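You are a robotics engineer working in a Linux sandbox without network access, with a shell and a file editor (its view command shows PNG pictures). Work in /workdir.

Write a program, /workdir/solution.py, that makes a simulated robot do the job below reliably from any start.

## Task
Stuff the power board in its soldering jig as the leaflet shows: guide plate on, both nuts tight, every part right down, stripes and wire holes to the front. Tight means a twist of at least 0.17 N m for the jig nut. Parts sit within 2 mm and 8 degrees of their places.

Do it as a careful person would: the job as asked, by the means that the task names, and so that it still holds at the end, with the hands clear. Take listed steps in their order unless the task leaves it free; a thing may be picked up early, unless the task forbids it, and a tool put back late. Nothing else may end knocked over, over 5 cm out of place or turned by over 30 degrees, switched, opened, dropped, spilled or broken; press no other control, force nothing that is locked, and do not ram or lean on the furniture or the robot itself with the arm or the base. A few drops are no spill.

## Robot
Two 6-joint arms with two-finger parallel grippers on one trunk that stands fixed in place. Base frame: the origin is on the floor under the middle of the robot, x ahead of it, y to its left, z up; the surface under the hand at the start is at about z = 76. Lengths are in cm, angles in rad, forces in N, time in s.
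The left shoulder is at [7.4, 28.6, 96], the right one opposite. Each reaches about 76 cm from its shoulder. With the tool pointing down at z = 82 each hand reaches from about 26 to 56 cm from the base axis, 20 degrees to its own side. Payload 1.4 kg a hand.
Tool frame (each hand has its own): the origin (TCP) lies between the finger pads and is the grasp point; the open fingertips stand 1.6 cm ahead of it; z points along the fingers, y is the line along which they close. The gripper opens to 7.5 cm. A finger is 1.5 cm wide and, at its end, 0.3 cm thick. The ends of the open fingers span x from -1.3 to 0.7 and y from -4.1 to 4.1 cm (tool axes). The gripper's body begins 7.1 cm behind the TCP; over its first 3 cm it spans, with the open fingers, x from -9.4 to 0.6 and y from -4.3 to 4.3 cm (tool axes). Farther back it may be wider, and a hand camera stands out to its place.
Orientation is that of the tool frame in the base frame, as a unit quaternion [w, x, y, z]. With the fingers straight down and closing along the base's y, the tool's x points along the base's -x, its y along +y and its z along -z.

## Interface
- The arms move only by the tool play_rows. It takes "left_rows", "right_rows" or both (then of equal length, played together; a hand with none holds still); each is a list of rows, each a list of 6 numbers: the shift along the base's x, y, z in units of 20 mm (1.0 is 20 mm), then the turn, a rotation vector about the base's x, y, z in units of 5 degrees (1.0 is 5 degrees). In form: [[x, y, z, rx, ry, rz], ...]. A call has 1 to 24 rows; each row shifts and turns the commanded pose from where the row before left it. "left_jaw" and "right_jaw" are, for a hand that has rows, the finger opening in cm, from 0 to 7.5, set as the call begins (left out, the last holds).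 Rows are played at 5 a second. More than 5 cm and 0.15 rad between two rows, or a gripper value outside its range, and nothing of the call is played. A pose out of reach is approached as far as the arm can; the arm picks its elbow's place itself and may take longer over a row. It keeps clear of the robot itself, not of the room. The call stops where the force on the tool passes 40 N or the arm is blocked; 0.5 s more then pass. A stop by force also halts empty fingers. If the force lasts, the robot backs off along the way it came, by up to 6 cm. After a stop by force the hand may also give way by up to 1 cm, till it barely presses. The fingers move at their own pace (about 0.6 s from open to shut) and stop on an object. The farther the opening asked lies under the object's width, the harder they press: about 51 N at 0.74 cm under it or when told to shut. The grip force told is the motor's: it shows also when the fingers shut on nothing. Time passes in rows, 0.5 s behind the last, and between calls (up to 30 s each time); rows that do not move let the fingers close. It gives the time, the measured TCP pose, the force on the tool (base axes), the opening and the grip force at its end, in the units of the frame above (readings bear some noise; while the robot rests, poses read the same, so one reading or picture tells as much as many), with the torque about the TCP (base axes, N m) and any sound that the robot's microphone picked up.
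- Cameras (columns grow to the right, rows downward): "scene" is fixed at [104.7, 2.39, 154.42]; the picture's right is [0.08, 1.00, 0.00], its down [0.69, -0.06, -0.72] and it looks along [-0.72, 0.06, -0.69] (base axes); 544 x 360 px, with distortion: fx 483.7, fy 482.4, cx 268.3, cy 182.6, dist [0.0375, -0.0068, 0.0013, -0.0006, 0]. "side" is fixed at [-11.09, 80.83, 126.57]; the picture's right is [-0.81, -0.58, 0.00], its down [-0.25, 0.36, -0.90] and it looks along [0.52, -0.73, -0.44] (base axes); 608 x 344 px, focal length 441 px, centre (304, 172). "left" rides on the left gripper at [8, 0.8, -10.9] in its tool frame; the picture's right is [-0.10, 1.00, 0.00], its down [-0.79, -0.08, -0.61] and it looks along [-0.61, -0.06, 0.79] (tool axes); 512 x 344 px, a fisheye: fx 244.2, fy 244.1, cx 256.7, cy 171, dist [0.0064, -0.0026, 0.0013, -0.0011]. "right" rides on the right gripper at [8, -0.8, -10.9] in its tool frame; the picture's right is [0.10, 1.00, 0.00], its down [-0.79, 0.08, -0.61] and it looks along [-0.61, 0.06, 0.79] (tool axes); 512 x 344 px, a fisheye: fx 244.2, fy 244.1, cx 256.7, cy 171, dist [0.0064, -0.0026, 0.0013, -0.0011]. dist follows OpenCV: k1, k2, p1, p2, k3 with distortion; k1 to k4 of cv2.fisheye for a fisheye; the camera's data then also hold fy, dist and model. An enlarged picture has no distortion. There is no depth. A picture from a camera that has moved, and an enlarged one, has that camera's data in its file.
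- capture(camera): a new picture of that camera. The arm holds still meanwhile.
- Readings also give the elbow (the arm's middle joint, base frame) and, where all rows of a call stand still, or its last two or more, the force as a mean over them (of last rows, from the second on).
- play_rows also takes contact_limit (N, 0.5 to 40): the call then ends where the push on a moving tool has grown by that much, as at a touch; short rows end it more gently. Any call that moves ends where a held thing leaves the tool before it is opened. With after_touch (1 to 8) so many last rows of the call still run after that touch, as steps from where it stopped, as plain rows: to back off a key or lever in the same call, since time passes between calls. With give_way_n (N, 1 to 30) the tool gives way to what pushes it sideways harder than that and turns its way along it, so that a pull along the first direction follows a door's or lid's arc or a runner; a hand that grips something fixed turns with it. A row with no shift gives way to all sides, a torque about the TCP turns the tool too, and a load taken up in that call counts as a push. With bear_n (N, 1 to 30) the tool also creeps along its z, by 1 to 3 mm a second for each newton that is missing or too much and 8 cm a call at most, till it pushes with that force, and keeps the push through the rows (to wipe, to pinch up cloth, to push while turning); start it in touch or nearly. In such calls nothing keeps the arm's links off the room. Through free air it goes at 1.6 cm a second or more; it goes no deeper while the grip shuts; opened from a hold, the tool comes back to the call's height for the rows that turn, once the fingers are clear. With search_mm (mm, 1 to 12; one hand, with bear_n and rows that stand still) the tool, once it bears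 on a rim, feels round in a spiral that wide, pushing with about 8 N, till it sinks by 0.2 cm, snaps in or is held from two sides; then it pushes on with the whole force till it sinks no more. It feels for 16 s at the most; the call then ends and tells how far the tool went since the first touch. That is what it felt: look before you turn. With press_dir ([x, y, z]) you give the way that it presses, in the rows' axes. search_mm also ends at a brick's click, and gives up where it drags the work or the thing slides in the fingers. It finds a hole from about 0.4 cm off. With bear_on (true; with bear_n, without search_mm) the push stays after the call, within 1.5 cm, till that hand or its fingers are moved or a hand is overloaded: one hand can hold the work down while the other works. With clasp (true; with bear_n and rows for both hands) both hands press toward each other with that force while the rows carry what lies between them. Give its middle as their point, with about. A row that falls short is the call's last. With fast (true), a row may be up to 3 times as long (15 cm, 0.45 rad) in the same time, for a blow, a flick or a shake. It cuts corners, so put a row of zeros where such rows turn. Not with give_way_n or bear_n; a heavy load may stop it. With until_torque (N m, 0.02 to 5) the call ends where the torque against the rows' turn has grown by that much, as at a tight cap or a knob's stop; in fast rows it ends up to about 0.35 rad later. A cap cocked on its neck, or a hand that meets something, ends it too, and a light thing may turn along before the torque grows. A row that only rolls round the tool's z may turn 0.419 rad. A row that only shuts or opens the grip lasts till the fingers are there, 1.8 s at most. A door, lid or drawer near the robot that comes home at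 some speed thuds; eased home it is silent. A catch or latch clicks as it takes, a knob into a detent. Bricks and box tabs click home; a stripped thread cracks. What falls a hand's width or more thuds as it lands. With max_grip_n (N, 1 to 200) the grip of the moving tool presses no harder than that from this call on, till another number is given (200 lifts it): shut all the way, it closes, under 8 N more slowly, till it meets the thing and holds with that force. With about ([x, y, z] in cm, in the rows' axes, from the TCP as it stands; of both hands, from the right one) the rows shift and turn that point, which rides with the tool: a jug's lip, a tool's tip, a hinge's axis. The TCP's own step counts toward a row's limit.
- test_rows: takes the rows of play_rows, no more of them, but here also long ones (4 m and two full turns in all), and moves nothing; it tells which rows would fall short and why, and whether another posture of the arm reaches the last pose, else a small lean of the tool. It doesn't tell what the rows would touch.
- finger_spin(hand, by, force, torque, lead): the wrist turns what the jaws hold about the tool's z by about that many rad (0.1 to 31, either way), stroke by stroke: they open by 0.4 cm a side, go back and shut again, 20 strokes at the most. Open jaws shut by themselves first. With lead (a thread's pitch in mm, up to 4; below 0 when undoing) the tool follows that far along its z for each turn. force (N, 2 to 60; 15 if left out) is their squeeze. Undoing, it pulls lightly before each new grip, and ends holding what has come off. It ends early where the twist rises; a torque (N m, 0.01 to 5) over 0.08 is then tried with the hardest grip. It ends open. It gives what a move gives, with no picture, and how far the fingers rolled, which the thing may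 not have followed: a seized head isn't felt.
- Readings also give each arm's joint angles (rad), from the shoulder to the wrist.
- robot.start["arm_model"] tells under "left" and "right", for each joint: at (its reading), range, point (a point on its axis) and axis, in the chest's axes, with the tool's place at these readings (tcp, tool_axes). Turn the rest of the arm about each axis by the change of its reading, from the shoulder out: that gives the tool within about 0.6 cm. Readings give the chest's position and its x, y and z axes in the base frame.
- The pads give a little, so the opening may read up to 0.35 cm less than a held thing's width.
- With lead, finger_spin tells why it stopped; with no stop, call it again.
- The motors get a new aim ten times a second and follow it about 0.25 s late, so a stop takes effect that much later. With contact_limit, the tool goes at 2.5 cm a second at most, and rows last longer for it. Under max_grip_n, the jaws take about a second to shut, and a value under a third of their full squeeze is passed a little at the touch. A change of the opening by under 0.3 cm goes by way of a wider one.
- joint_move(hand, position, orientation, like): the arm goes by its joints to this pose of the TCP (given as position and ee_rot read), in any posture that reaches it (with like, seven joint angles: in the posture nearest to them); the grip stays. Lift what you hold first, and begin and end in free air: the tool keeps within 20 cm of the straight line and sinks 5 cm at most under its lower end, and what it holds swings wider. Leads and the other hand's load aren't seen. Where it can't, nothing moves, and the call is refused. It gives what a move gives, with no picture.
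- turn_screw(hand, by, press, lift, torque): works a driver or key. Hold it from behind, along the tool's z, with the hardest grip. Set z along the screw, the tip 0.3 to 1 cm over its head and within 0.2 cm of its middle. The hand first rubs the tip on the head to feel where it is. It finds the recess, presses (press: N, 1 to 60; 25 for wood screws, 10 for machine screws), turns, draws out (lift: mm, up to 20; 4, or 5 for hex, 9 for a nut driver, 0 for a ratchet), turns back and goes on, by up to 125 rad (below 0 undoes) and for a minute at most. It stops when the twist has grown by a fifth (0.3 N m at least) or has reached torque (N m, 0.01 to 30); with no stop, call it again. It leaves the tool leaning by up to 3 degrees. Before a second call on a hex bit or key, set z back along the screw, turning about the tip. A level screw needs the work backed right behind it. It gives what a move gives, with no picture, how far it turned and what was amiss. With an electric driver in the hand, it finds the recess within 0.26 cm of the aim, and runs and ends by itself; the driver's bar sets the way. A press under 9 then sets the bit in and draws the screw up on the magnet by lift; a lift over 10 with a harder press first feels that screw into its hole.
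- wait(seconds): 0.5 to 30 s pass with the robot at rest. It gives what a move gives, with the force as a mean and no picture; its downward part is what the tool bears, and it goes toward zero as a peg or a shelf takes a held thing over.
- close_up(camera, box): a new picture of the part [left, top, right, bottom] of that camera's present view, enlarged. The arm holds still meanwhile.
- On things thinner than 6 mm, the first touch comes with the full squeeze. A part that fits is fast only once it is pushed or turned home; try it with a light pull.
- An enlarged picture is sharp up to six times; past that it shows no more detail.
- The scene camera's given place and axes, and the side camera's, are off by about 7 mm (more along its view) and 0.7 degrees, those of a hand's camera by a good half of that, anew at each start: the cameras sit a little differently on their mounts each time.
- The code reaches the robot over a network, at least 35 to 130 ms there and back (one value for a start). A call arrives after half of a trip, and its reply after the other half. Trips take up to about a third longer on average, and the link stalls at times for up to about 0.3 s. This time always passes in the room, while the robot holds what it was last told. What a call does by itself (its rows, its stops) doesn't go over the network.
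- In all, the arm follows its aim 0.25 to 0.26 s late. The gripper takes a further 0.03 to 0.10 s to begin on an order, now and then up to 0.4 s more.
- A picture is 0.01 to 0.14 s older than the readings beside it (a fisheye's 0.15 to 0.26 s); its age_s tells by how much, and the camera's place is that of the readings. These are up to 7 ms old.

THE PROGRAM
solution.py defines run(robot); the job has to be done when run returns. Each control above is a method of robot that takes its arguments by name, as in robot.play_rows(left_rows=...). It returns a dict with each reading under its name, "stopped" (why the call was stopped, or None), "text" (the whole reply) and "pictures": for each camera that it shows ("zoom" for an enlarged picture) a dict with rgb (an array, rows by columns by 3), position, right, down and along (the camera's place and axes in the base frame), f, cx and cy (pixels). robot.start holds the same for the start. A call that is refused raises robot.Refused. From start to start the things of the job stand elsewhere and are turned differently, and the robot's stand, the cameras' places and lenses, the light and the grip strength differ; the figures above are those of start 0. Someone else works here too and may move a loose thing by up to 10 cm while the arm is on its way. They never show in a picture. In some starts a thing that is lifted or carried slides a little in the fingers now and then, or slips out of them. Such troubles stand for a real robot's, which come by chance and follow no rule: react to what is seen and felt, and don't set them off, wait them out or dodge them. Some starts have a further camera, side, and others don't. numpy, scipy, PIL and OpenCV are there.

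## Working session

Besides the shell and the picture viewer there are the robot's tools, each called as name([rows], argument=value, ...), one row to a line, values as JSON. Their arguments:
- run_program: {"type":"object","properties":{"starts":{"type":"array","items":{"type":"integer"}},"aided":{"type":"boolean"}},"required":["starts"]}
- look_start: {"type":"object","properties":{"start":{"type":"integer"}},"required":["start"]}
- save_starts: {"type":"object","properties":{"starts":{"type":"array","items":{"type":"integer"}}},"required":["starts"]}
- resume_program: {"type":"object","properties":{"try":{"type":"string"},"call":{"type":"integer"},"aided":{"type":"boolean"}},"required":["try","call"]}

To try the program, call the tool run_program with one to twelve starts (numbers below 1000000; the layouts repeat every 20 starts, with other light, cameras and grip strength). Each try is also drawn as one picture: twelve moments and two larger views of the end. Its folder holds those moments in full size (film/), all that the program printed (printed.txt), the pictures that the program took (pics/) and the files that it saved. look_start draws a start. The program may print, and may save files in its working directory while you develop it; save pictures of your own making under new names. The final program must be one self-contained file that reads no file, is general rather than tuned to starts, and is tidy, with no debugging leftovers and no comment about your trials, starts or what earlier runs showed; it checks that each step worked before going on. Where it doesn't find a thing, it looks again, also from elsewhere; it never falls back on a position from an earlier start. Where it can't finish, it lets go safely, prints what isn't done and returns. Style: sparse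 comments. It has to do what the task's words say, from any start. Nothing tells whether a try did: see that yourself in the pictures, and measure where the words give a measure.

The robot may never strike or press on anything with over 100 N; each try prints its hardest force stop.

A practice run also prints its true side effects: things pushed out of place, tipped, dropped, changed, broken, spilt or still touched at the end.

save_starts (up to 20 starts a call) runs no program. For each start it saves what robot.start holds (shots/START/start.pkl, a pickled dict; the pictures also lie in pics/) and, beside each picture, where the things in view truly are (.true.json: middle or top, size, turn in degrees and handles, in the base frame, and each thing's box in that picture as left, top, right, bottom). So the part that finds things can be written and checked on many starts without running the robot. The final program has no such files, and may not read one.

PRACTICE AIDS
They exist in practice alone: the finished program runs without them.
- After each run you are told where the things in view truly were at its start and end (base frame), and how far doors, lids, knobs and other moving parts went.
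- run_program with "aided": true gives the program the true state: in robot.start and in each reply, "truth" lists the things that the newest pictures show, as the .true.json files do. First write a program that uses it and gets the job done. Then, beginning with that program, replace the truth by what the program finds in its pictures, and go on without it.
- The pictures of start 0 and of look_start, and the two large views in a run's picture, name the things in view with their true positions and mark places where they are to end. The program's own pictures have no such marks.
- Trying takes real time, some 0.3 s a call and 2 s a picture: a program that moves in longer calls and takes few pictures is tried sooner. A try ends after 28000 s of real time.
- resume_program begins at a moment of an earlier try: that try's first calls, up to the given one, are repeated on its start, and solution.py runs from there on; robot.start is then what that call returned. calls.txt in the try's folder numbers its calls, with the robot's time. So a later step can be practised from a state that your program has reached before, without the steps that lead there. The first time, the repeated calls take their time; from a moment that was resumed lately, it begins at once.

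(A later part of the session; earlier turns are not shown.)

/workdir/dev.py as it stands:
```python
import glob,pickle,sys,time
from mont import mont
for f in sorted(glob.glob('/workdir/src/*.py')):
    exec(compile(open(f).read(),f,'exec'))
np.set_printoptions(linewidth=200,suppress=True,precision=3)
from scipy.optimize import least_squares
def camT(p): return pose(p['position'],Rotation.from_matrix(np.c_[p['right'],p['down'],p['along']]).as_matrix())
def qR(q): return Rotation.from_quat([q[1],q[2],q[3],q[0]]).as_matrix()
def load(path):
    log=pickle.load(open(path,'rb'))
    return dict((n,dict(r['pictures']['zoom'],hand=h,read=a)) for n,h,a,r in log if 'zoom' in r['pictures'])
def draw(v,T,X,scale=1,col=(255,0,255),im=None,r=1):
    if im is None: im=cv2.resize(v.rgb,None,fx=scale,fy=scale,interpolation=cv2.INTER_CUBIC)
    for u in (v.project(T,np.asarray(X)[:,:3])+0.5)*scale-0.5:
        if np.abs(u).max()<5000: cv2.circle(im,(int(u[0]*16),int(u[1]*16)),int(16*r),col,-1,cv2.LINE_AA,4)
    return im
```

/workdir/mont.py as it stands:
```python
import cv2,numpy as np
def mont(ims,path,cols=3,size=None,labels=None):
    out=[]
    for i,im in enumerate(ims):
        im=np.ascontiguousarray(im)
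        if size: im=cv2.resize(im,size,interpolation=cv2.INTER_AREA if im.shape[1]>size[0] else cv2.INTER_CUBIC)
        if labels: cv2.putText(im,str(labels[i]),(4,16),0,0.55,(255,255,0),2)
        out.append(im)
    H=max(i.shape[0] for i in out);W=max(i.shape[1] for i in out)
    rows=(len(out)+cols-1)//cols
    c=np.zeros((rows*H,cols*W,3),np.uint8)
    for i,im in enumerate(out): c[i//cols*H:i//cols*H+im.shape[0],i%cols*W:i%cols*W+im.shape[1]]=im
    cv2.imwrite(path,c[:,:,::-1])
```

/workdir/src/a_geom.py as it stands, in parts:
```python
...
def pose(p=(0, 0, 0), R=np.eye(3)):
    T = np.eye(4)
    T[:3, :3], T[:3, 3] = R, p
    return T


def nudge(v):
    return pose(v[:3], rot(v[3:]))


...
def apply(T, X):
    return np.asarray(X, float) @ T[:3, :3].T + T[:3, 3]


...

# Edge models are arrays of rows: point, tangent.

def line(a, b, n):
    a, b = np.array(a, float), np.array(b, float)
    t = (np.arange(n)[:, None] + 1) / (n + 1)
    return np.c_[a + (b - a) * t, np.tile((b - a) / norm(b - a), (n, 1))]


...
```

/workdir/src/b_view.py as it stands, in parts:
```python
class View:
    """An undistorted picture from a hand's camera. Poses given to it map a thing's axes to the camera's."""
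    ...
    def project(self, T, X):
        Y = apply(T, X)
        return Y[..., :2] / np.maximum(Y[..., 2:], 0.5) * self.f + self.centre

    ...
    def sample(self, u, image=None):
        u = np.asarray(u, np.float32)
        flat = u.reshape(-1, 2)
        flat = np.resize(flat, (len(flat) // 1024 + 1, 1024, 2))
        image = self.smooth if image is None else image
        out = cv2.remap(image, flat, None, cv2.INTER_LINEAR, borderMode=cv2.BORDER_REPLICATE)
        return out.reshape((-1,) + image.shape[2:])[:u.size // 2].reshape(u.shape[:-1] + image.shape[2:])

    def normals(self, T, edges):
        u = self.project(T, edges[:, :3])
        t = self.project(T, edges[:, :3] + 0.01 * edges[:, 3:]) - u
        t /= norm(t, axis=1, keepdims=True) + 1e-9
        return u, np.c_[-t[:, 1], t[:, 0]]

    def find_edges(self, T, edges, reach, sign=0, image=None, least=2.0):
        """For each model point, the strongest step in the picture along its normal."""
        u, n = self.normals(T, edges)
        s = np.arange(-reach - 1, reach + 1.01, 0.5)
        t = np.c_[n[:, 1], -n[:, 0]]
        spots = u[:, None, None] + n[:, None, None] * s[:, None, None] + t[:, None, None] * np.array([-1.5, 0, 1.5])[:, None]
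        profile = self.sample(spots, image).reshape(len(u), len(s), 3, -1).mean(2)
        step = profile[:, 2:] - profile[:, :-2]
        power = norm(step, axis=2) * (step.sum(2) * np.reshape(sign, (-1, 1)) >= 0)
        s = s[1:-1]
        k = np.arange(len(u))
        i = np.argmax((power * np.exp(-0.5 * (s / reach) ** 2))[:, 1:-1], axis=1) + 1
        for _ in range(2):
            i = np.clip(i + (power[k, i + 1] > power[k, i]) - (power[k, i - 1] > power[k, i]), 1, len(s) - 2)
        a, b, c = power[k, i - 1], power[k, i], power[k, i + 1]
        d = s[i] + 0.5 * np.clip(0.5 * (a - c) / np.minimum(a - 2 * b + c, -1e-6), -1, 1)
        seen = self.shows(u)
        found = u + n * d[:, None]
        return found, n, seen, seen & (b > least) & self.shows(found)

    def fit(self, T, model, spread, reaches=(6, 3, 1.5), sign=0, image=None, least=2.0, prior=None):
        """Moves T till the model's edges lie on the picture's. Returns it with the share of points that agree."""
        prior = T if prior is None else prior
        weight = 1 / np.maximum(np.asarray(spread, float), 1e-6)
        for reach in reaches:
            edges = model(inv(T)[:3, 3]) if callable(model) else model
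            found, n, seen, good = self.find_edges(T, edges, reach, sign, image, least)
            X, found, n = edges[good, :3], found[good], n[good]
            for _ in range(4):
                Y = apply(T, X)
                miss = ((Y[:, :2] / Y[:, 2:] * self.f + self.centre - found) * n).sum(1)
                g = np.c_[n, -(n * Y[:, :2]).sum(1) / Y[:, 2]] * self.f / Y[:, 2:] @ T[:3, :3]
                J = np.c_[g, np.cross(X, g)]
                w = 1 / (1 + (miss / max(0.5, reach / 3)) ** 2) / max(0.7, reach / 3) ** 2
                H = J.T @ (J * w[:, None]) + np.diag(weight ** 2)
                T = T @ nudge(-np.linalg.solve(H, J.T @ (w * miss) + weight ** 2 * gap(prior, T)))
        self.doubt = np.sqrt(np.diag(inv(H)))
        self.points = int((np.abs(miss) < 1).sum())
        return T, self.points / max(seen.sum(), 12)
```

```bash
cd /workdir; cat > a5.py <<'E'
exec(open('dev.py').read())
L={s:load(f'runs/009_start{s}/log.pkl') for s in range(1,9)}
def eye(p):
    h=p['hand'];a=p['read'];return inv(pose(a[h+'_position'],qR(a[h+'_ee_rot'])))@camT(p)
E={}
for s in L:
    for h in ('left','right'):
        es=[eye(p) for p in L[s].values() if p['hand']==h]
        E[s,h]=es[0]@nudge(np.mean([gap(es[0],e) for e in es],0))
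P0=np.array([[1.1,2.3,-4.5],[0.875,0.664,-1.555],[0.72,0.24,1.35],[0.65,0.17,1.58],[0.65,0.08,1.58],[0.6,0,1.5],[-0.45,0,1.5],[-2.6,0.1,-0.9],[-4.2,0.25,-3.3]])
SEG=[(0,1,8),(1,2,10),(3,4,2),(5,6,6),(6,7,8),(7,8,6)]
def model(P,w):
    out=[];sg=[]
    for s in (-1,1):
        Q=P*[1,s,1]+[0,s*w/2,0]
        for a,b,n in SEG:
            if w<1 and a>=5: continue
            out.append(line(Q[a],Q[b],n)); sg+=[s]*n
    return np.vstack(out),np.array(sg)
V={(s,h,w):View(L[s]['f%s%g_0'%(h[0].upper(),w)]) for s in L for h in ('left','right') for w in (7.5,5,2.5,0)}
T={}
for (s,h) in E:
    t=inv(E[s,h]); v=V[s,h,5]; m,sg=model(P0,5)
    g=np.log(v.smooth.max(2)+10)
    best=None
    for dz in (-0.8,-0.4,0,0.4,0.8):
        t1=pose((0,0,dz))@t
        u,n=v.normals(t1,m); n=n*sg[:,None]
        G=np.stack(np.meshgrid(np.arange(-60,61,2),np.arange(-60,61,2)),-1).reshape(-1,1,2)
        sc=np.clip(v.sample(G+u+3*n,g)-v.sample(G+u-3*n,g),-.3,.3).mean(1)
        i=sc.argmax()
        if best is None or sc[i]>best[0]: best=(sc[i],dz,G[i,0])
    sc,dz,d=best
    T[s,h]=pose(np.r_[d*14/v.f,dz])@t
    print(s,h,best)
P=P0.copy();keys=list(T)
for reach in (8,5,3,2,1.5):
    obs={}
    for (s,h,w),v in V.items():
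        m,sg=model(P,w); f,n,seen,good=v.find_edges(T[s,h],m,reach,sg,least=4); obs[s,h,w]=(f,n,good)
    def res(x,only=None):
        PP=P+x[:P.size].reshape(P.shape); M={w:model(PP,w)[0] for w in (7.5,5,2.5,0)}; out=[]; ds=[]
        for i,k in enumerate(keys):
            t=T[k]@nudge(x[P.size+6*i:][:6]); d=gap(E[k],inv(t)); ds.append(d)
            for w in M:
                f,n,g=obs[k+(w,)]; out.append(((V[k+(w,)].project(t,M[w][:,:3])-f)*n).sum(1)[g])
            out.append(d/[.3,.3,.4,.006,.006,.006]*0.3)
        out.append((PP-P0).ravel()*0.5); out.append(np.mean(ds,0)/[.3,.3,.4,.006,.006,.006]*2)
        res.ds=np.array(ds)
        return np.concatenate(out)
    r=least_squares(res,np.zeros(P.size+6*len(keys)),loss='cauchy',f_scale=max(.5,reach/3),max_nfev=8)
    res(r.x);P=P+r.x[:P.size].reshape(P.shape)
    for i,k in enumerate(keys): T[k]=T[k]@nudge(r.x[P.size+6*i:][:6])
    print(reach,np.median(np.abs(r.fun)),(np.abs(r.fun)<1).mean())
print(P); print(np.c_[res.ds[:,:3],np.degrees(res.ds[:,3:])])
pickle.dump((P,T,E),open('fing.pkl','wb'))
mont([draw(V[k],T[k[:2]],model(P,k[2])[0]) for k in [(2,'left',7.5),(2,'left',2.5),(2,'left',0),(3,'right',7.5),(3,'right',5),(5,'right',0)]],'v/a.png',3)
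E
time python a5.py
```

```text
1 left (np.float32(0.21415415), 0.4, array([-18, -12]))
1 right (np.float32(0.21772763), 0, array([14,  4]))
2 left (np.float32(0.21514764), 0, array([6, 0]))
2 right (np.float32(0.20556383), 0.4, array([-2,  6]))
3 left (np.float32(0.19486597), 0, array([22,  2]))
3 right (np.float32(0.19100107), 0.8, array([-8,  6]))
4 left (np.float32(0.20330748), 0.4, array([-6, 20]))
4 right (np.float32(0.16662574), 0.8, array([ 6, -6]))
5 left (np.float32(0.22036824), 0.8, array([-12,  16]))
5 right (np.float32(0.18688324), 0, array([0, 8]))
6 left (np.float32(0.2059416), -0.4, array([-4, -4]))
6 right (np.float32(0.22107844), 0.4, array([ 0, -8]))
7 left (np.float32(0.20640683), 0.4, array([ 14, -12]))
7 right (np.float32(0.2017459), 0.4, array([-6, 10]))
8 left (np.float32(0.19067837), 0, array([22, 20]))
8 right (np.float32(0.21088281), 0, array([-2,  4]))
8 0.5008145162566349 0.684309511015583
5 0.3616002753899572 0.7516742566300563
3 0.31403700276661084 0.7569721115537849
2 0.2732045255804625 0.7638136511375948
1.5 0.26767067825588853 0.7567567567567568
[[ 0.672  0.063 -0.853]
 [ 0.799  0.648 -1.604]
 [ 0.715  0.341  0.284]
 [ 0.708 -1.654  0.807]
 [ 0.73  -0.364  1.118]
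 [-0.636 -0.021  1.73 ]
 [-0.312  0.004  1.959]
 [-1.865 -0.     0.3  ]
 [-4.944  0.203 -3.184]]
[[ 0.08   0.226  0.077  0.246  1.102 -0.239]
 [-0.059 -0.016  0.35  -0.045 -0.847  0.46 ]
 [-0.211 -0.021  0.244 -0.338  0.481 -0.428]
 [ 0.272 -0.038 -0.074  0.033 -0.93   0.292]
 [-0.415  0.07   0.105 -0.004  0.056  0.273]
 [ 0.192  0.088 -0.849  0.152 -0.208  0.32 ]
 [-0.018 -0.398 -0.09  -0.197  0.685  0.044]
 [ 0.061  0.296 -0.889  0.052 -0.979 -0.105]
 [-0.014 -0.306 -0.208  0.072  1.088 -0.006]
 [ 0.195  0.037  0.116  0.26  -0.71   0.272]
 [ 0.002  0.103  0.865  0.018  0.344  0.026]
 [ 0.131  0.145  0.07  -0.148 -0.568  0.162]
 [-0.32   0.103  0.042 -0.241  0.099 -0.427]
 [ 0.248 -0.037 -0.232  0.125 -0.475 -0.232]
 [-0.465 -0.345  0.392  0.043  0.281  0.058]
 [ 0.236  0.042  0.257  0.083 -0.844  0.129]]
real	1m1.808s
user	1m4.238s
sys	0m1.665s
```

View /workdir/v/a.png

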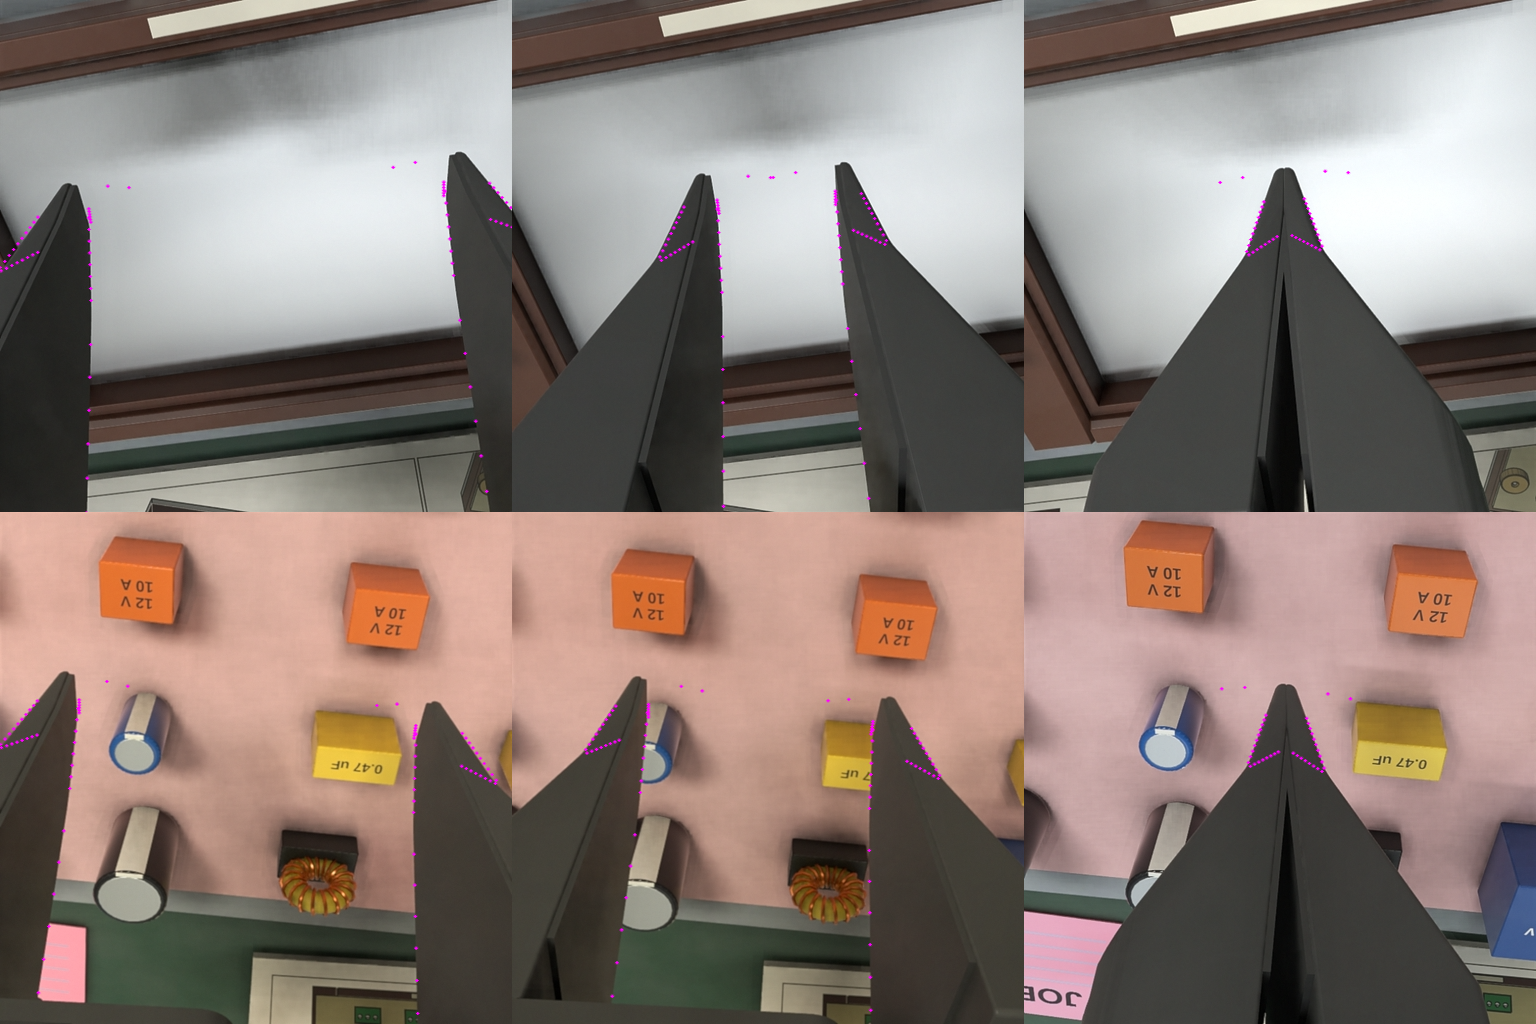

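```bash
cd /workdir; python - <<'E'
s=open('a5.py').read()
s=s.replace("P0=np.array([[1.1,2.3,-4.5],[0.875,0.664,-1.555],[0.72,0.24,1.35],[0.65,0.17,1.58],[0.65,0.08,1.58],[0.6,0,1.5],[-0.45,0,1.5],[-2.6,0.1,-0.9],[-4.2,0.25,-3.3]])",
"P0=np.array([[1.05,2.2,-4.5],[0.85,0.66,-1.55],[0.7,0.22,1.35],[0.62,0.17,1.6],[0.62,0.02,1.6],[0.55,0,1.53],[-0.45,0,1.53],[-2.4,0.03,-0.5],[-4.7,0.2,-3.]])\nFREE=np.array([[1,1,0],[1,1,0],[1,1,0],[1,0,0],[1,0,0],[0,1,1],[0,1,1],[1,1,0],[1,1,0]])")
s=s.replace("PP=P+x[:P.size].reshape(P.shape)","PP=P+x[:P.size].reshape(P.shape)*FREE").replace("P=P+r.x[:P.size].reshape(P.shape)","P=P+r.x[:P.size].reshape(P.shape)*FREE").replace("(PP-P0).ravel()*0.5)","(PP-P0).ravel()*3);out.append(x*0.1)").replace("loss='cauchy'","loss='soft_l1'").replace("(3,4,2)","(3,4,3)")
open('a5.py','w').write(s)
E
time python a5.py | tail -32
```

```text
8 left (np.float32(0.2072933), -0.4, array([22, 28]))
8 right (np.float32(0.23156576), 0, array([-2,  2]))
8 0.5137024949464355 0.6878084896347483
5 0.4468563870818595 0.7167328699106256
3 0.40680018366833903 0.7446969696969697
2 0.38929439769760676 0.7594458438287154
1.5 0.3765816381927799 0.7641063882674621
[[ 1.028  2.025 -4.5  ]
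 [ 1.074  0.644 -1.55 ]
 [ 0.906  0.212  1.35 ]
 [ 0.815  0.17   1.6  ]
 [ 0.745  0.02   1.6  ]
 [ 0.55   0.004  1.696]
 [-0.45  -0.001  1.656]
 [-2.233  0.019 -0.5  ]
 [-4.509  0.2   -3.   ]]
[[ 0.067 -0.04  -0.077  0.068  1.058 -0.126]
 [-0.067 -0.253  0.198 -0.097 -0.722  0.362]
 [-0.235 -0.31   0.095 -0.563  0.476 -0.328]
 [ 0.271 -0.262 -0.229  0.079 -0.828  0.2  ]
 [-0.441 -0.143 -0.051  0.095  0.053  0.298]
 [ 0.195 -0.197 -0.998 -0.045 -0.127  0.241]
 [-0.027 -0.597 -0.239 -0.035  0.626  0.126]
 [ 0.042  0.041 -1.046 -0.069 -0.821 -0.227]
 [-0.027 -0.49  -0.364  0.262  1.043  0.1  ]
 [ 0.185 -0.237 -0.026  0.089 -0.576  0.222]
 [-0.006 -0.146  0.714 -0.094  0.28   0.124]
 [ 0.13  -0.112 -0.084 -0.276 -0.468  0.083]
 [-0.351 -0.18  -0.104 -0.455  0.113 -0.351]
 [ 0.25  -0.311 -0.377 -0.026 -0.386 -0.299]
 [-0.483 -0.532  0.246  0.312  0.242  0.063]
 [ 0.24  -0.204  0.1    0.018 -0.76   0.045]]
real	1m17.030s
user	1m16.982s
sys	0m1.822s
```

View /workdir/v/a.png

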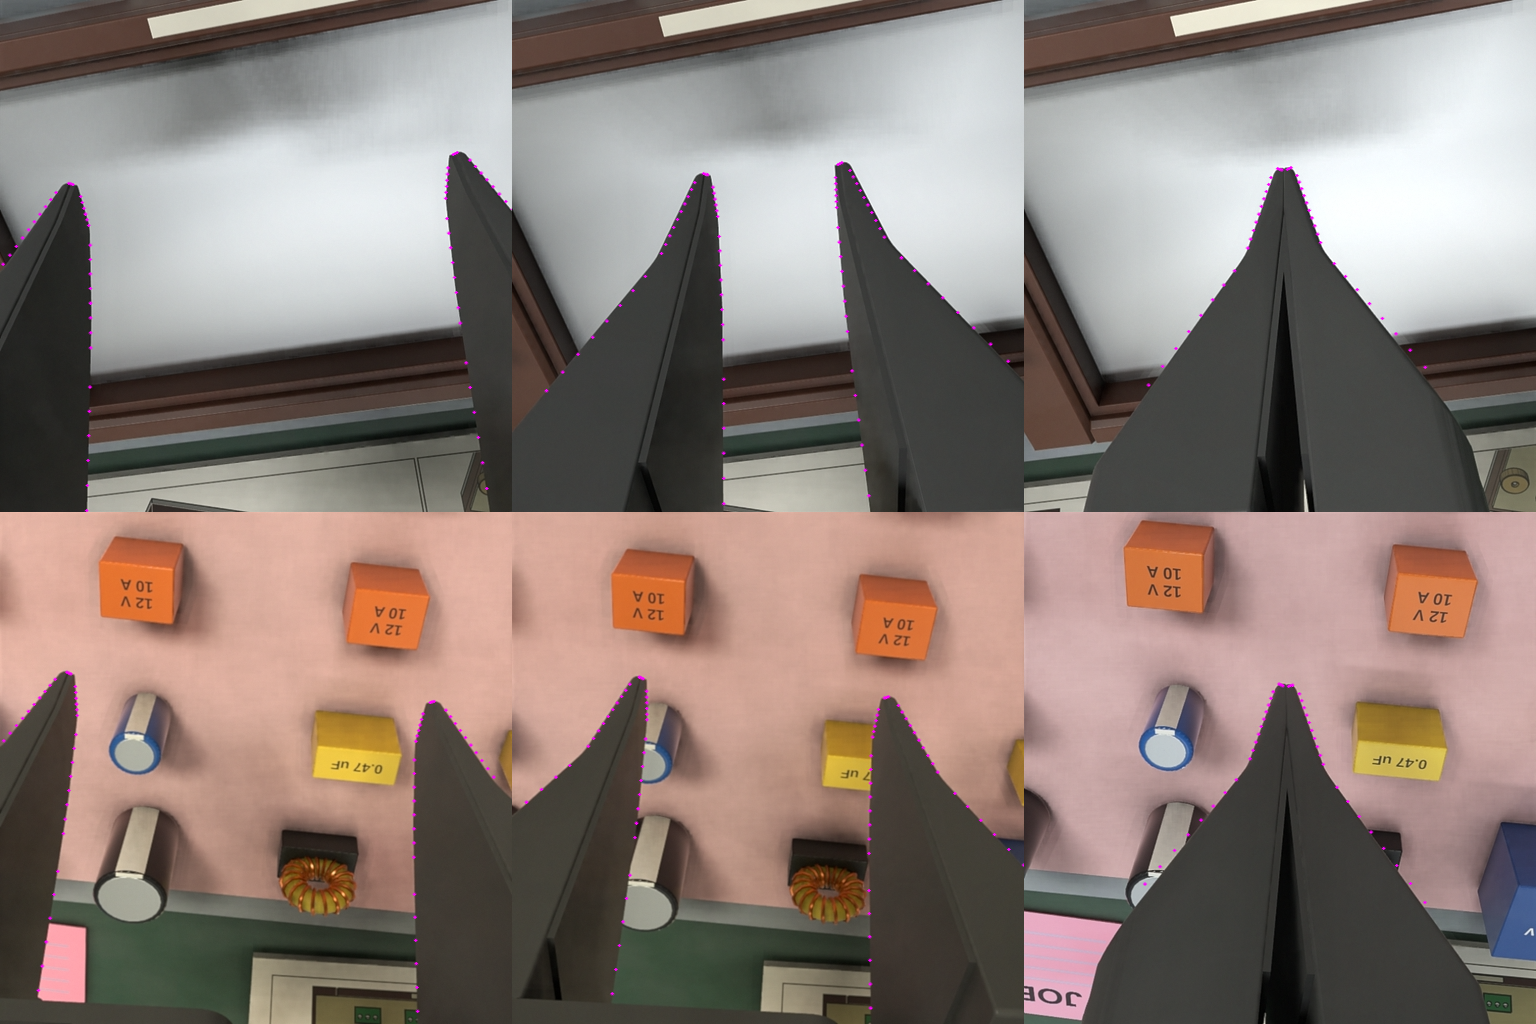

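```bash
cd /workdir; python - <<'E'
s=open('a5.py').read()
s=s.replace("SEG=[(0,1,8),(1,2,10),(3,4,3),(5,6,6),(6,7,8),(7,8,6)]","SEG=[(1,2,10),(3,4,3),(5,6,6),(6,7,10)]")
s=s.replace("(7.5,5,2.5,0)","(7.5,5,2.5)").replace("(2,'left',0)","(2,'left',5)").replace("(5,'right',0)","(5,'right',2.5)")
s=s.replace("d/[.3,.3,.4,.006,.006,.006]*0.3","d/[.3,.3,.4,.0003,.0003,.006]*0.3").replace("loss='soft_l1'","loss='cauchy'").replace("(8,5,3,2,1.5)","(6,3,2,1.5)")
s=s.replace("[0,1,1],[0,1,1],[1,1,0],[1,1,0]])","[0,1,0],[0,1,0],[1,1,0],[1,1,0]])")
s=s.replace("out.append(x*0.1)","out.append(x*0.1);n0=None").replace("return np.concatenate(out)","return np.concatenate([np.repeat(o/4,16) if len(o)==6 else o for o in out])")
open('a5.py','w').write(s)
E
time python a5.py | tail -30
```

```text
8 right (np.float32(0.29521856), 0, array([-2,  2]))
6 0.16395278659097423 0.9333931374747702
3 0.1047114366925431 0.9749830966869506
2 0.09647826772513583 0.9700315457413249
1.5 0.08364202467062232 0.9697857948139798
[[ 1.05   2.2   -4.5  ]
 [ 0.678  0.842 -1.55 ]
 [ 0.697  0.305  1.35 ]
 [ 0.649  0.17   1.6  ]
 [ 0.58   0.02   1.6  ]
 [ 0.55   0.002  1.53 ]
 [-0.45   0.001  1.53 ]
 [-2.186  0.009 -0.5  ]
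 [-4.7    0.2   -3.   ]]
[[ 0.346  0.089 -0.14   0.012  0.037 -0.04 ]
 [-0.262 -0.097  0.122 -0.006 -0.008  0.342]
 [-0.1   -0.035  0.011 -0.009 -0.006 -0.33 ]
 [ 0.052 -0.146 -0.306  0.006 -0.039  0.164]
 [-0.409 -0.026 -0.134  0.004 -0.034  0.283]
 [ 0.141 -0.048 -1.09  -0.001  0.032  0.257]
 [ 0.154 -0.459 -0.321 -0.005 -0.01   0.174]
 [-0.19   0.2   -1.124  0.002 -0.023 -0.261]
 [ 0.256 -0.428 -0.44   0.     0.034  0.154]
 [ 0.027 -0.121 -0.109  0.006 -0.008  0.199]
 [ 0.085  0.019  0.629 -0.    -0.045  0.136]
 [-0.004  0.093 -0.169 -0.008  0.004  0.085]
 [-0.3    0.075 -0.189 -0.003 -0.039 -0.39 ]
 [ 0.132 -0.169 -0.463 -0.001  0.017 -0.296]
 [-0.412 -0.471  0.162  0.007 -0.002  0.078]
 [ 0.042 -0.072  0.021  0.002 -0.034  0.032]]
real	0m44.923s
user	0m46.858s
sys	0m1.999s
```

```bash
cd /workdir; cat > a6.py <<'E'
exec(open('dev.py').read())
L={s:load(f'runs/009_start{s}/log.pkl') for s in range(1,9)}
ims=[]
for s in range(2,9,1):
    ims+= [L[s]['surveyL_0']['rgb'][:430],L[s]['surveyR_0']['rgb'][:430]]
mont(ims[:12],'v/a.png',4,(400,336))
ims=[]
for s in range(1,9,1):
    ims+= [L[s]['boardA_0']['rgb'],L[s]['jigC_0']['rgb']]
mont(ims,'v/b.png',4,(380,380))
E
python a6.py
```

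```text
(no output)
```

View /workdir/v/a.png

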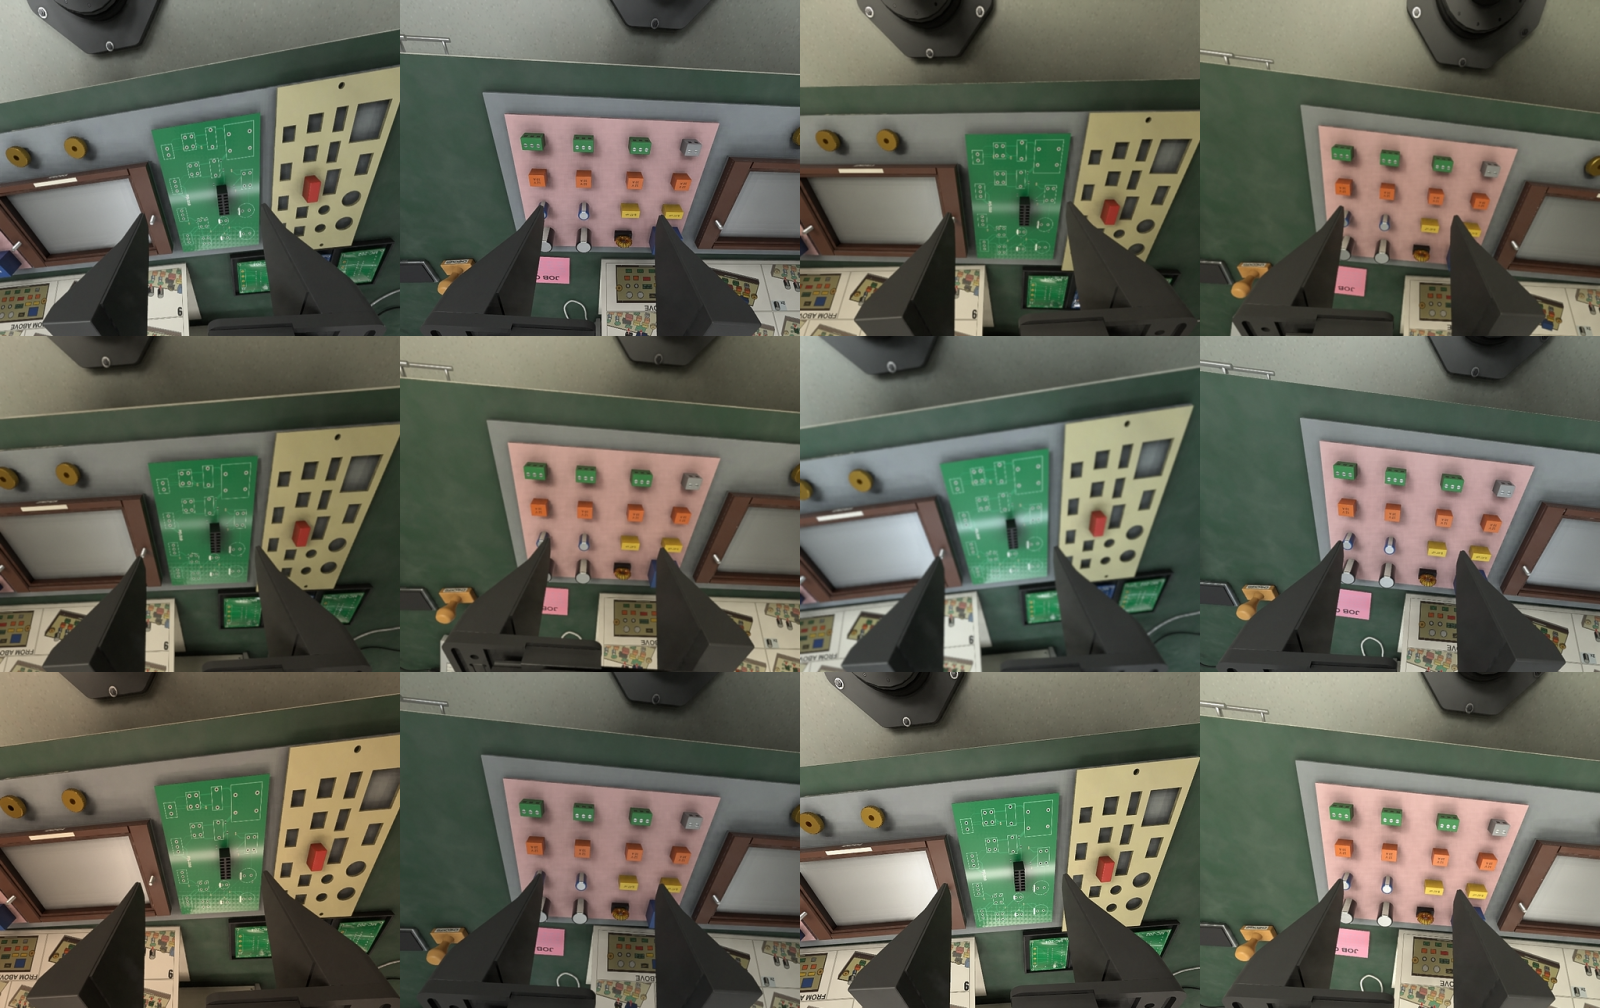

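View /workdir/v/b.png

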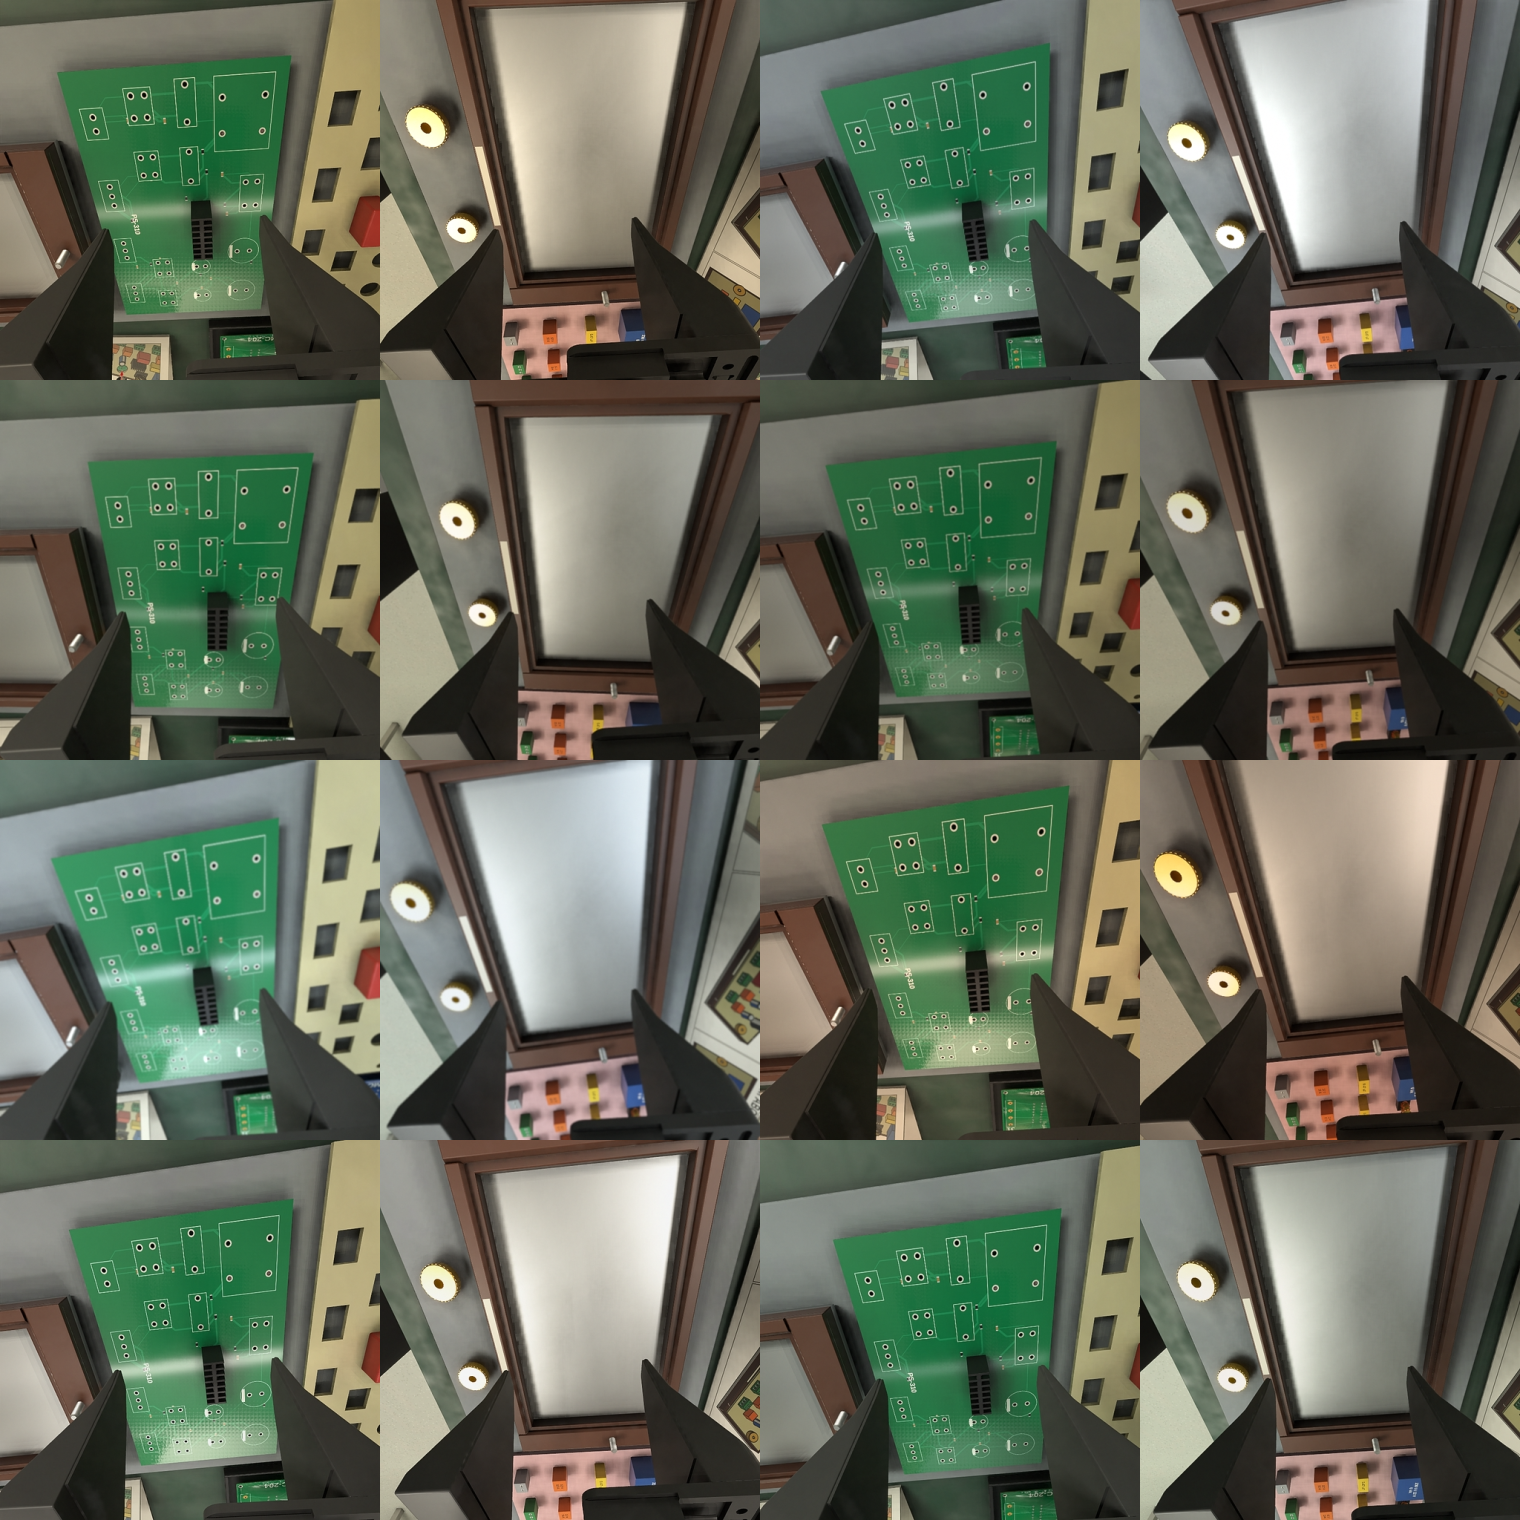

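```bash
cd /workdir; cat > a7.py <<'E'
exec(open('dev.py').read())
L={s:load(f'runs/009_start{s}/log.pkl') for s in range(1,9)}
P,TE,E=pickle.load(open('fing.pkl','rb'))
def med(v,T,X): return np.median(v.sample(v.project(T,np.array(X,float))),0)
def chroma(c): return np.array([np.log(c[0]/c[1]),np.log(c[2]/c[1]),np.log(c[1])])
for s in L:
    out=[]
    for n in ('surveyL_0','surveyR_0','boardA_0','jigC_0'):
        p=L[s][n];v=View(p);T=TE[s,p['hand']]
        X=[(0.85,sg*(3.75+y),z) for sg in (-1,1) for y,z in ((0.9,-3.5),(0.9,-4),(1.2,-4),(1.0,-4.5),(1.4,-4.5),(0.7,-3))]
        f=med(v,T,X)
        W=inv(camT(p))
        m=med(v,W,[(35,y,77.5) for y in (18,20,22,24)] if n=='surveyL_0' else [(40,-35.5,77.5),(42,-35.5,77.5),(36,-2,77.5)] if n=='surveyR_0' else [(35,y,77.5) for y in (19,20,21)])
        out.append(np.r_[chroma(f)[:2],f[1],chroma(m)[:2],m[1]])
    print(s,np.round(np.concatenate(out[:3]),2))
E
python a7.py
```

```text
1 [  0.08  -0.18  52.72   0.04  -0.11 126.34   0.08  -0.17  54.86  -0.12  -0.26  90.91   0.08  -0.19  51.35   0.03  -0.11 133.38]
2 [ -0.02  -0.05  54.16  -0.05   0.02 143.04  -0.01  -0.02  49.79  -0.26  -0.15  78.55  -0.02  -0.05  53.69  -0.06   0.01 141.54]
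3 [  0.04  -0.13  52.06  -0.01  -0.08 129.97   0.03  -0.16  51.45  -0.24  -0.27  79.74   0.04  -0.14  55.59  -0.01  -0.08 140.  ]
4 [  0.05  -0.14  47.38   0.01  -0.08 122.85   0.04  -0.15  50.21  -0.18  -0.25  80.27   0.04  -0.15  44.11  -0.    -0.09 121.09]
5 [ -0.03  -0.04  55.75  -0.07   0.03 156.09  -0.02  -0.06  54.27  -0.22  -0.15  91.01  -0.03  -0.04  64.02  -0.07   0.03 174.5 ]
6 [  0.15  -0.19  44.97   0.08  -0.11 115.84  -0.    -0.09  41.69  -0.22  -0.19  69.58   0.14  -0.2   47.88   0.09  -0.1  132.68]
7 [  0.04  -0.1   55.38  -0.    -0.04 156.94   0.02  -0.12  60.31  -0.19  -0.21 102.18   0.04  -0.11  52.95  -0.01  -0.04 149.14]
8 [ -0.    -0.1   52.55  -0.04  -0.04 131.77  -0.03  -0.07  58.68  -0.25  -0.19  90.82  -0.02  -0.11  58.41  -0.05  -0.05 146.27]
```

```bash
cd /workdir; cat > a8.py <<'E'
exec(open('dev.py').read())
A=load('runs/006_start0/log.pkl'); print([(k,round(p['f'])) for k,p in A.items()])
ks=[k for k in A if k.startswith('jig')]
mont([np.clip((A[k]['rgb']/255.)**0.7*255,0,255).astype(np.uint8) for k in ks[:6]],'v/a.png',3,labels=ks)
print(open('m5.py').read()[:2500])
E
python a8.py
```

```text
[('plateA_0', 433), ('plateB_0', 400), ('plateB_1', 821), ('plateB_2', 992), ('plateC_0', 352), ('plateC_1', 674), ('plateC_2', 684), ('boardC_0', 352), ('boardC_1', 725), ('boardC_2', 732), ('boardA_0', 433), ('boardB_0', 400), ('boardB_1', 1207), ('jigA_0', 389), ('jigA_1', 1491), ('jigB_0', 352), ('jigB_1', 674), ('jigB_2', 684), ('jigC_0', 352), ('jigC_1', 787), ('nuts_0', 400), ('nuts_1', 1398), ('nuts_2', 1410), ('jigD_0', 352), ('foamA_0', 352), ('term_0', 519), ('term_1', 1643), ('term_2', 1654), ('relay_0', 519), ('relay_1', 1683), ('film_0', 519), ('film_1', 1683), ('small_0', 519), ('small_1', 1683), ('large_0', 519), ('large_1', 1466),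 ('choke_0', 519), ('choke_1', 1466), ('trafo_0', 519), ('trafo_1', 1161), ('jigE_0', 400), ('jigE_1', 1303), ('side0', 1264)]
from vis0 import *
Z=load('runs/006_start0/log.pkl')
Tp=pickle.load(open('T_plate.pkl','rb'))
corr=inv(camT(Z['plateA_0']))@T_(p=(45.2,45.5,78.0))@inv(Tp['plateA_0'])
pickle.dump(corr,open('corr.pkl','wb'))
ims=[]
for n in ['jigB_0','jigC_0']:
    p=Z[n]; T=inv(camT(p)@corr)
    im=rectify(p,T,78.6,31,55,-5,25,30)
    for x in range(32,55,2): cv2.line(im,((x-31)*30,0),((x-31)*30,8),(255,255,0));cv2.putText(im,str(x),((x-31)*30-8,20),0,.4,(255,255,0))
    for y in range(-4,25,2): cv2.line(im,(0,(25-y)*30),(8,(25-y)*30),(255,255,0));cv2.putText(im,str(y),(10,(25-y)*30+4),0,.4,(255,255,0))
    ims.append(np.clip((im/255.)**0.7*255,0,255).astype(np.uint8))
mont(ims,'v/a.png',cols=2)
g=lambda im:np.clip((im/255.)**0.6*280,0,255).astype(np.uint8)
mont([g(Z[n]['rgb']) for n in ['jigB_1','jigB_2','jigE_0']],'v/b.png',cols=3)
```

View /workdir/v/a.png

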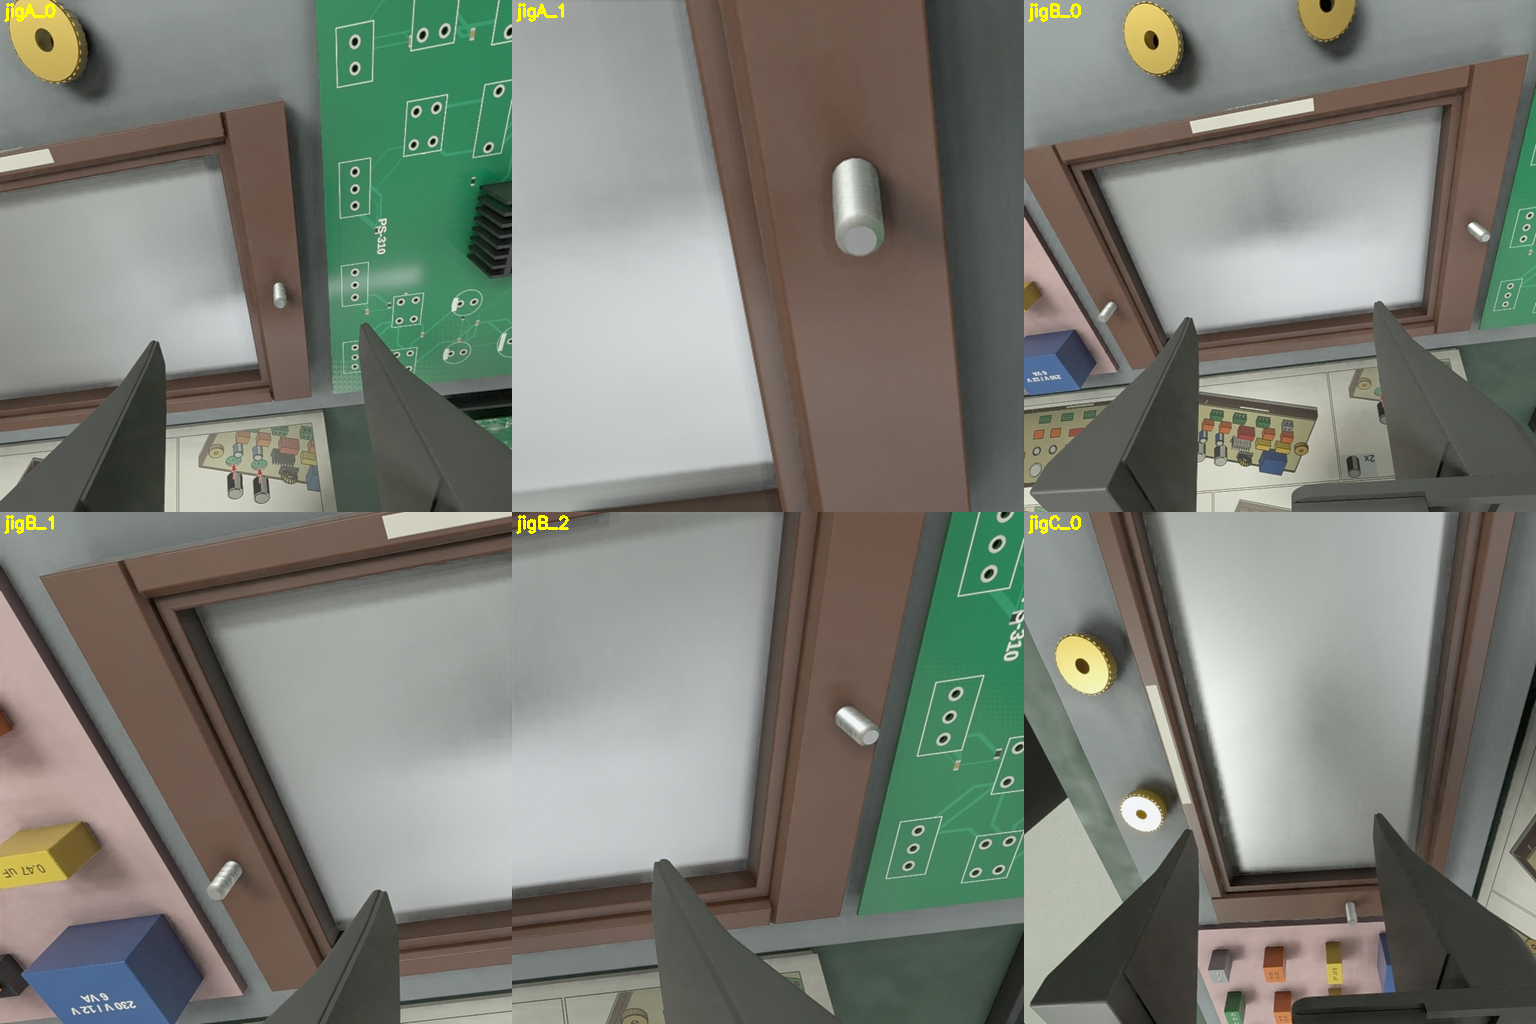

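```bash
cd /workdir; python - <<'E'
s=open('src/a_geom.py').read()
i=s.index('# Edge models')
s=s[:i]+'''# An edge model has a row for each point: place, tangent, and the sign of the step in brightness toward the
# tangent's right as seen from the camera (0 if unknown). Outlines run so that their right is outward.

def line(a, b, n, sign=0):
    a, b = np.array(a, float), np.array(b, float)
    t = (np.arange(n)[:, None] + 1) / (n + 1)
    return np.c_[a + (b - a) * t, np.tile(np.r_[(b - a) / norm(b - a), sign], (n, 1))]


def corners(x, y, w, h, z):
    return np.array([(x + i * w / 2, y + j * h / 2, z) for i, j in ((-1, -1), (1, -1), (1, 1), (-1, 1))])


def outline(x, y, w, h, z, sign=0, step=0.3):
    c = corners(x, y, w, h, z)
    return np.vstack([line(c[i - 1], c[i], max(2, int(norm(c[i] - c[i - 1]) / step)), sign) for i in range(4)])


def ring(x, y, r, z, sign=0, n=24):
    a = np.arange(n) * 2 * np.pi / n
    return np.c_[x + r * np.cos(a), y + r * np.sin(a), z + 0 * a, -np.sin(a), np.cos(a), 0 * a, sign + 0 * a]


def facing(edges, eye):
    """Which points of a level outline belong to a wall that the eye sees from outside."""
    return ((eye[:2] - edges[:, :2]) * np.c_[edges[:, 4], -edges[:, 3]]).sum(1) > 0


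def lowered(edges, depth):
    return edges - np.outer(np.broadcast_to(depth, len(edges)), [0, 0, 1, 0, 0, 0, 0])


def moved(T, edges):
    return np.c_[apply(T, edges[:, :3]), edges[:, 3:6] @ T[:3, :3].T, edges[:, 6]]


def prism(eye, w, h, top, foot, round_=False, x=0.0, y=0.0, step=0.15):
    """Silhouette of an upright block or cylinder, and the edges inside it."""
    if round_:
        rim = ring(x, y, w / 2, top, n=int(np.pi * w / step))
        d = eye[:2] - (x, y)
        half = np.arccos(min(w / 2 / norm(d), 1))
        posts = [(x + w / 2 * np.cos(a), y + w / 2 * np.sin(a)) for a in np.arctan2(d[1], d[0]) + np.array([-half, half])]
        sides = [line((*posts[0], top), (*posts[0], foot), 10), line((*posts[1], foot), (*posts[1], top), 10)]
    else:
        rim = outline(x, y, w, h, top, step=step)
        c = corners(x, y, w, h, top)
        seen = [eye[0] < x - w / 2, eye[1] < y - h / 2, eye[0] > x + w / 2, eye[1] > y + h / 2]
        down = np.array([0, 0, foot - top])
        sides = [line(*((c[i], c[i] + down) if seen[(i + 1) % 4] else (c[i] + down, c[i])), 10)
                 for i in range(4) if seen[i] != seen[(i + 1) % 4]]
    near = facing(rim, eye)
    return np.vstack([lowered(rim, near * (top - foot))] + sides), rim[near]
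'''
open('src/a_geom.py','w').write(s)
s=open('src/b_view.py').read()
s=s.replace("0.01 * edges[:, 3:])","0.01 * edges[:, 3:6])").replace("reach, sign=0, image=None, least=2.0):","reach, image=None, least=2.0):").replace("np.reshape(sign, (-1, 1))","edges[:, 6:]").replace("reaches=(6, 3, 1.5), sign=0, image","reaches=(6, 3, 1.5), image").replace("reach, sign, image, least","reach, image, least")
open('src/b_view.py','w').write(s)
E
cat > a9.py <<'E'
exec(open('dev.py').read())
A=load('runs/006_start0/log.pkl')
g=lambda im:np.clip((im/255.)**0.7*270,0,255).astype(np.uint8)
ks=['nuts_0','nuts_1','term_0','term_1','term_2','relay_1','film_1','small_1','large_1','choke_1','trafo_1','side0']
mont([g(A[k]['rgb']) for k in ks],'v/a.png',4,(400,400),labels=ks)
E
python a9.py
```

```text
(no output)
```

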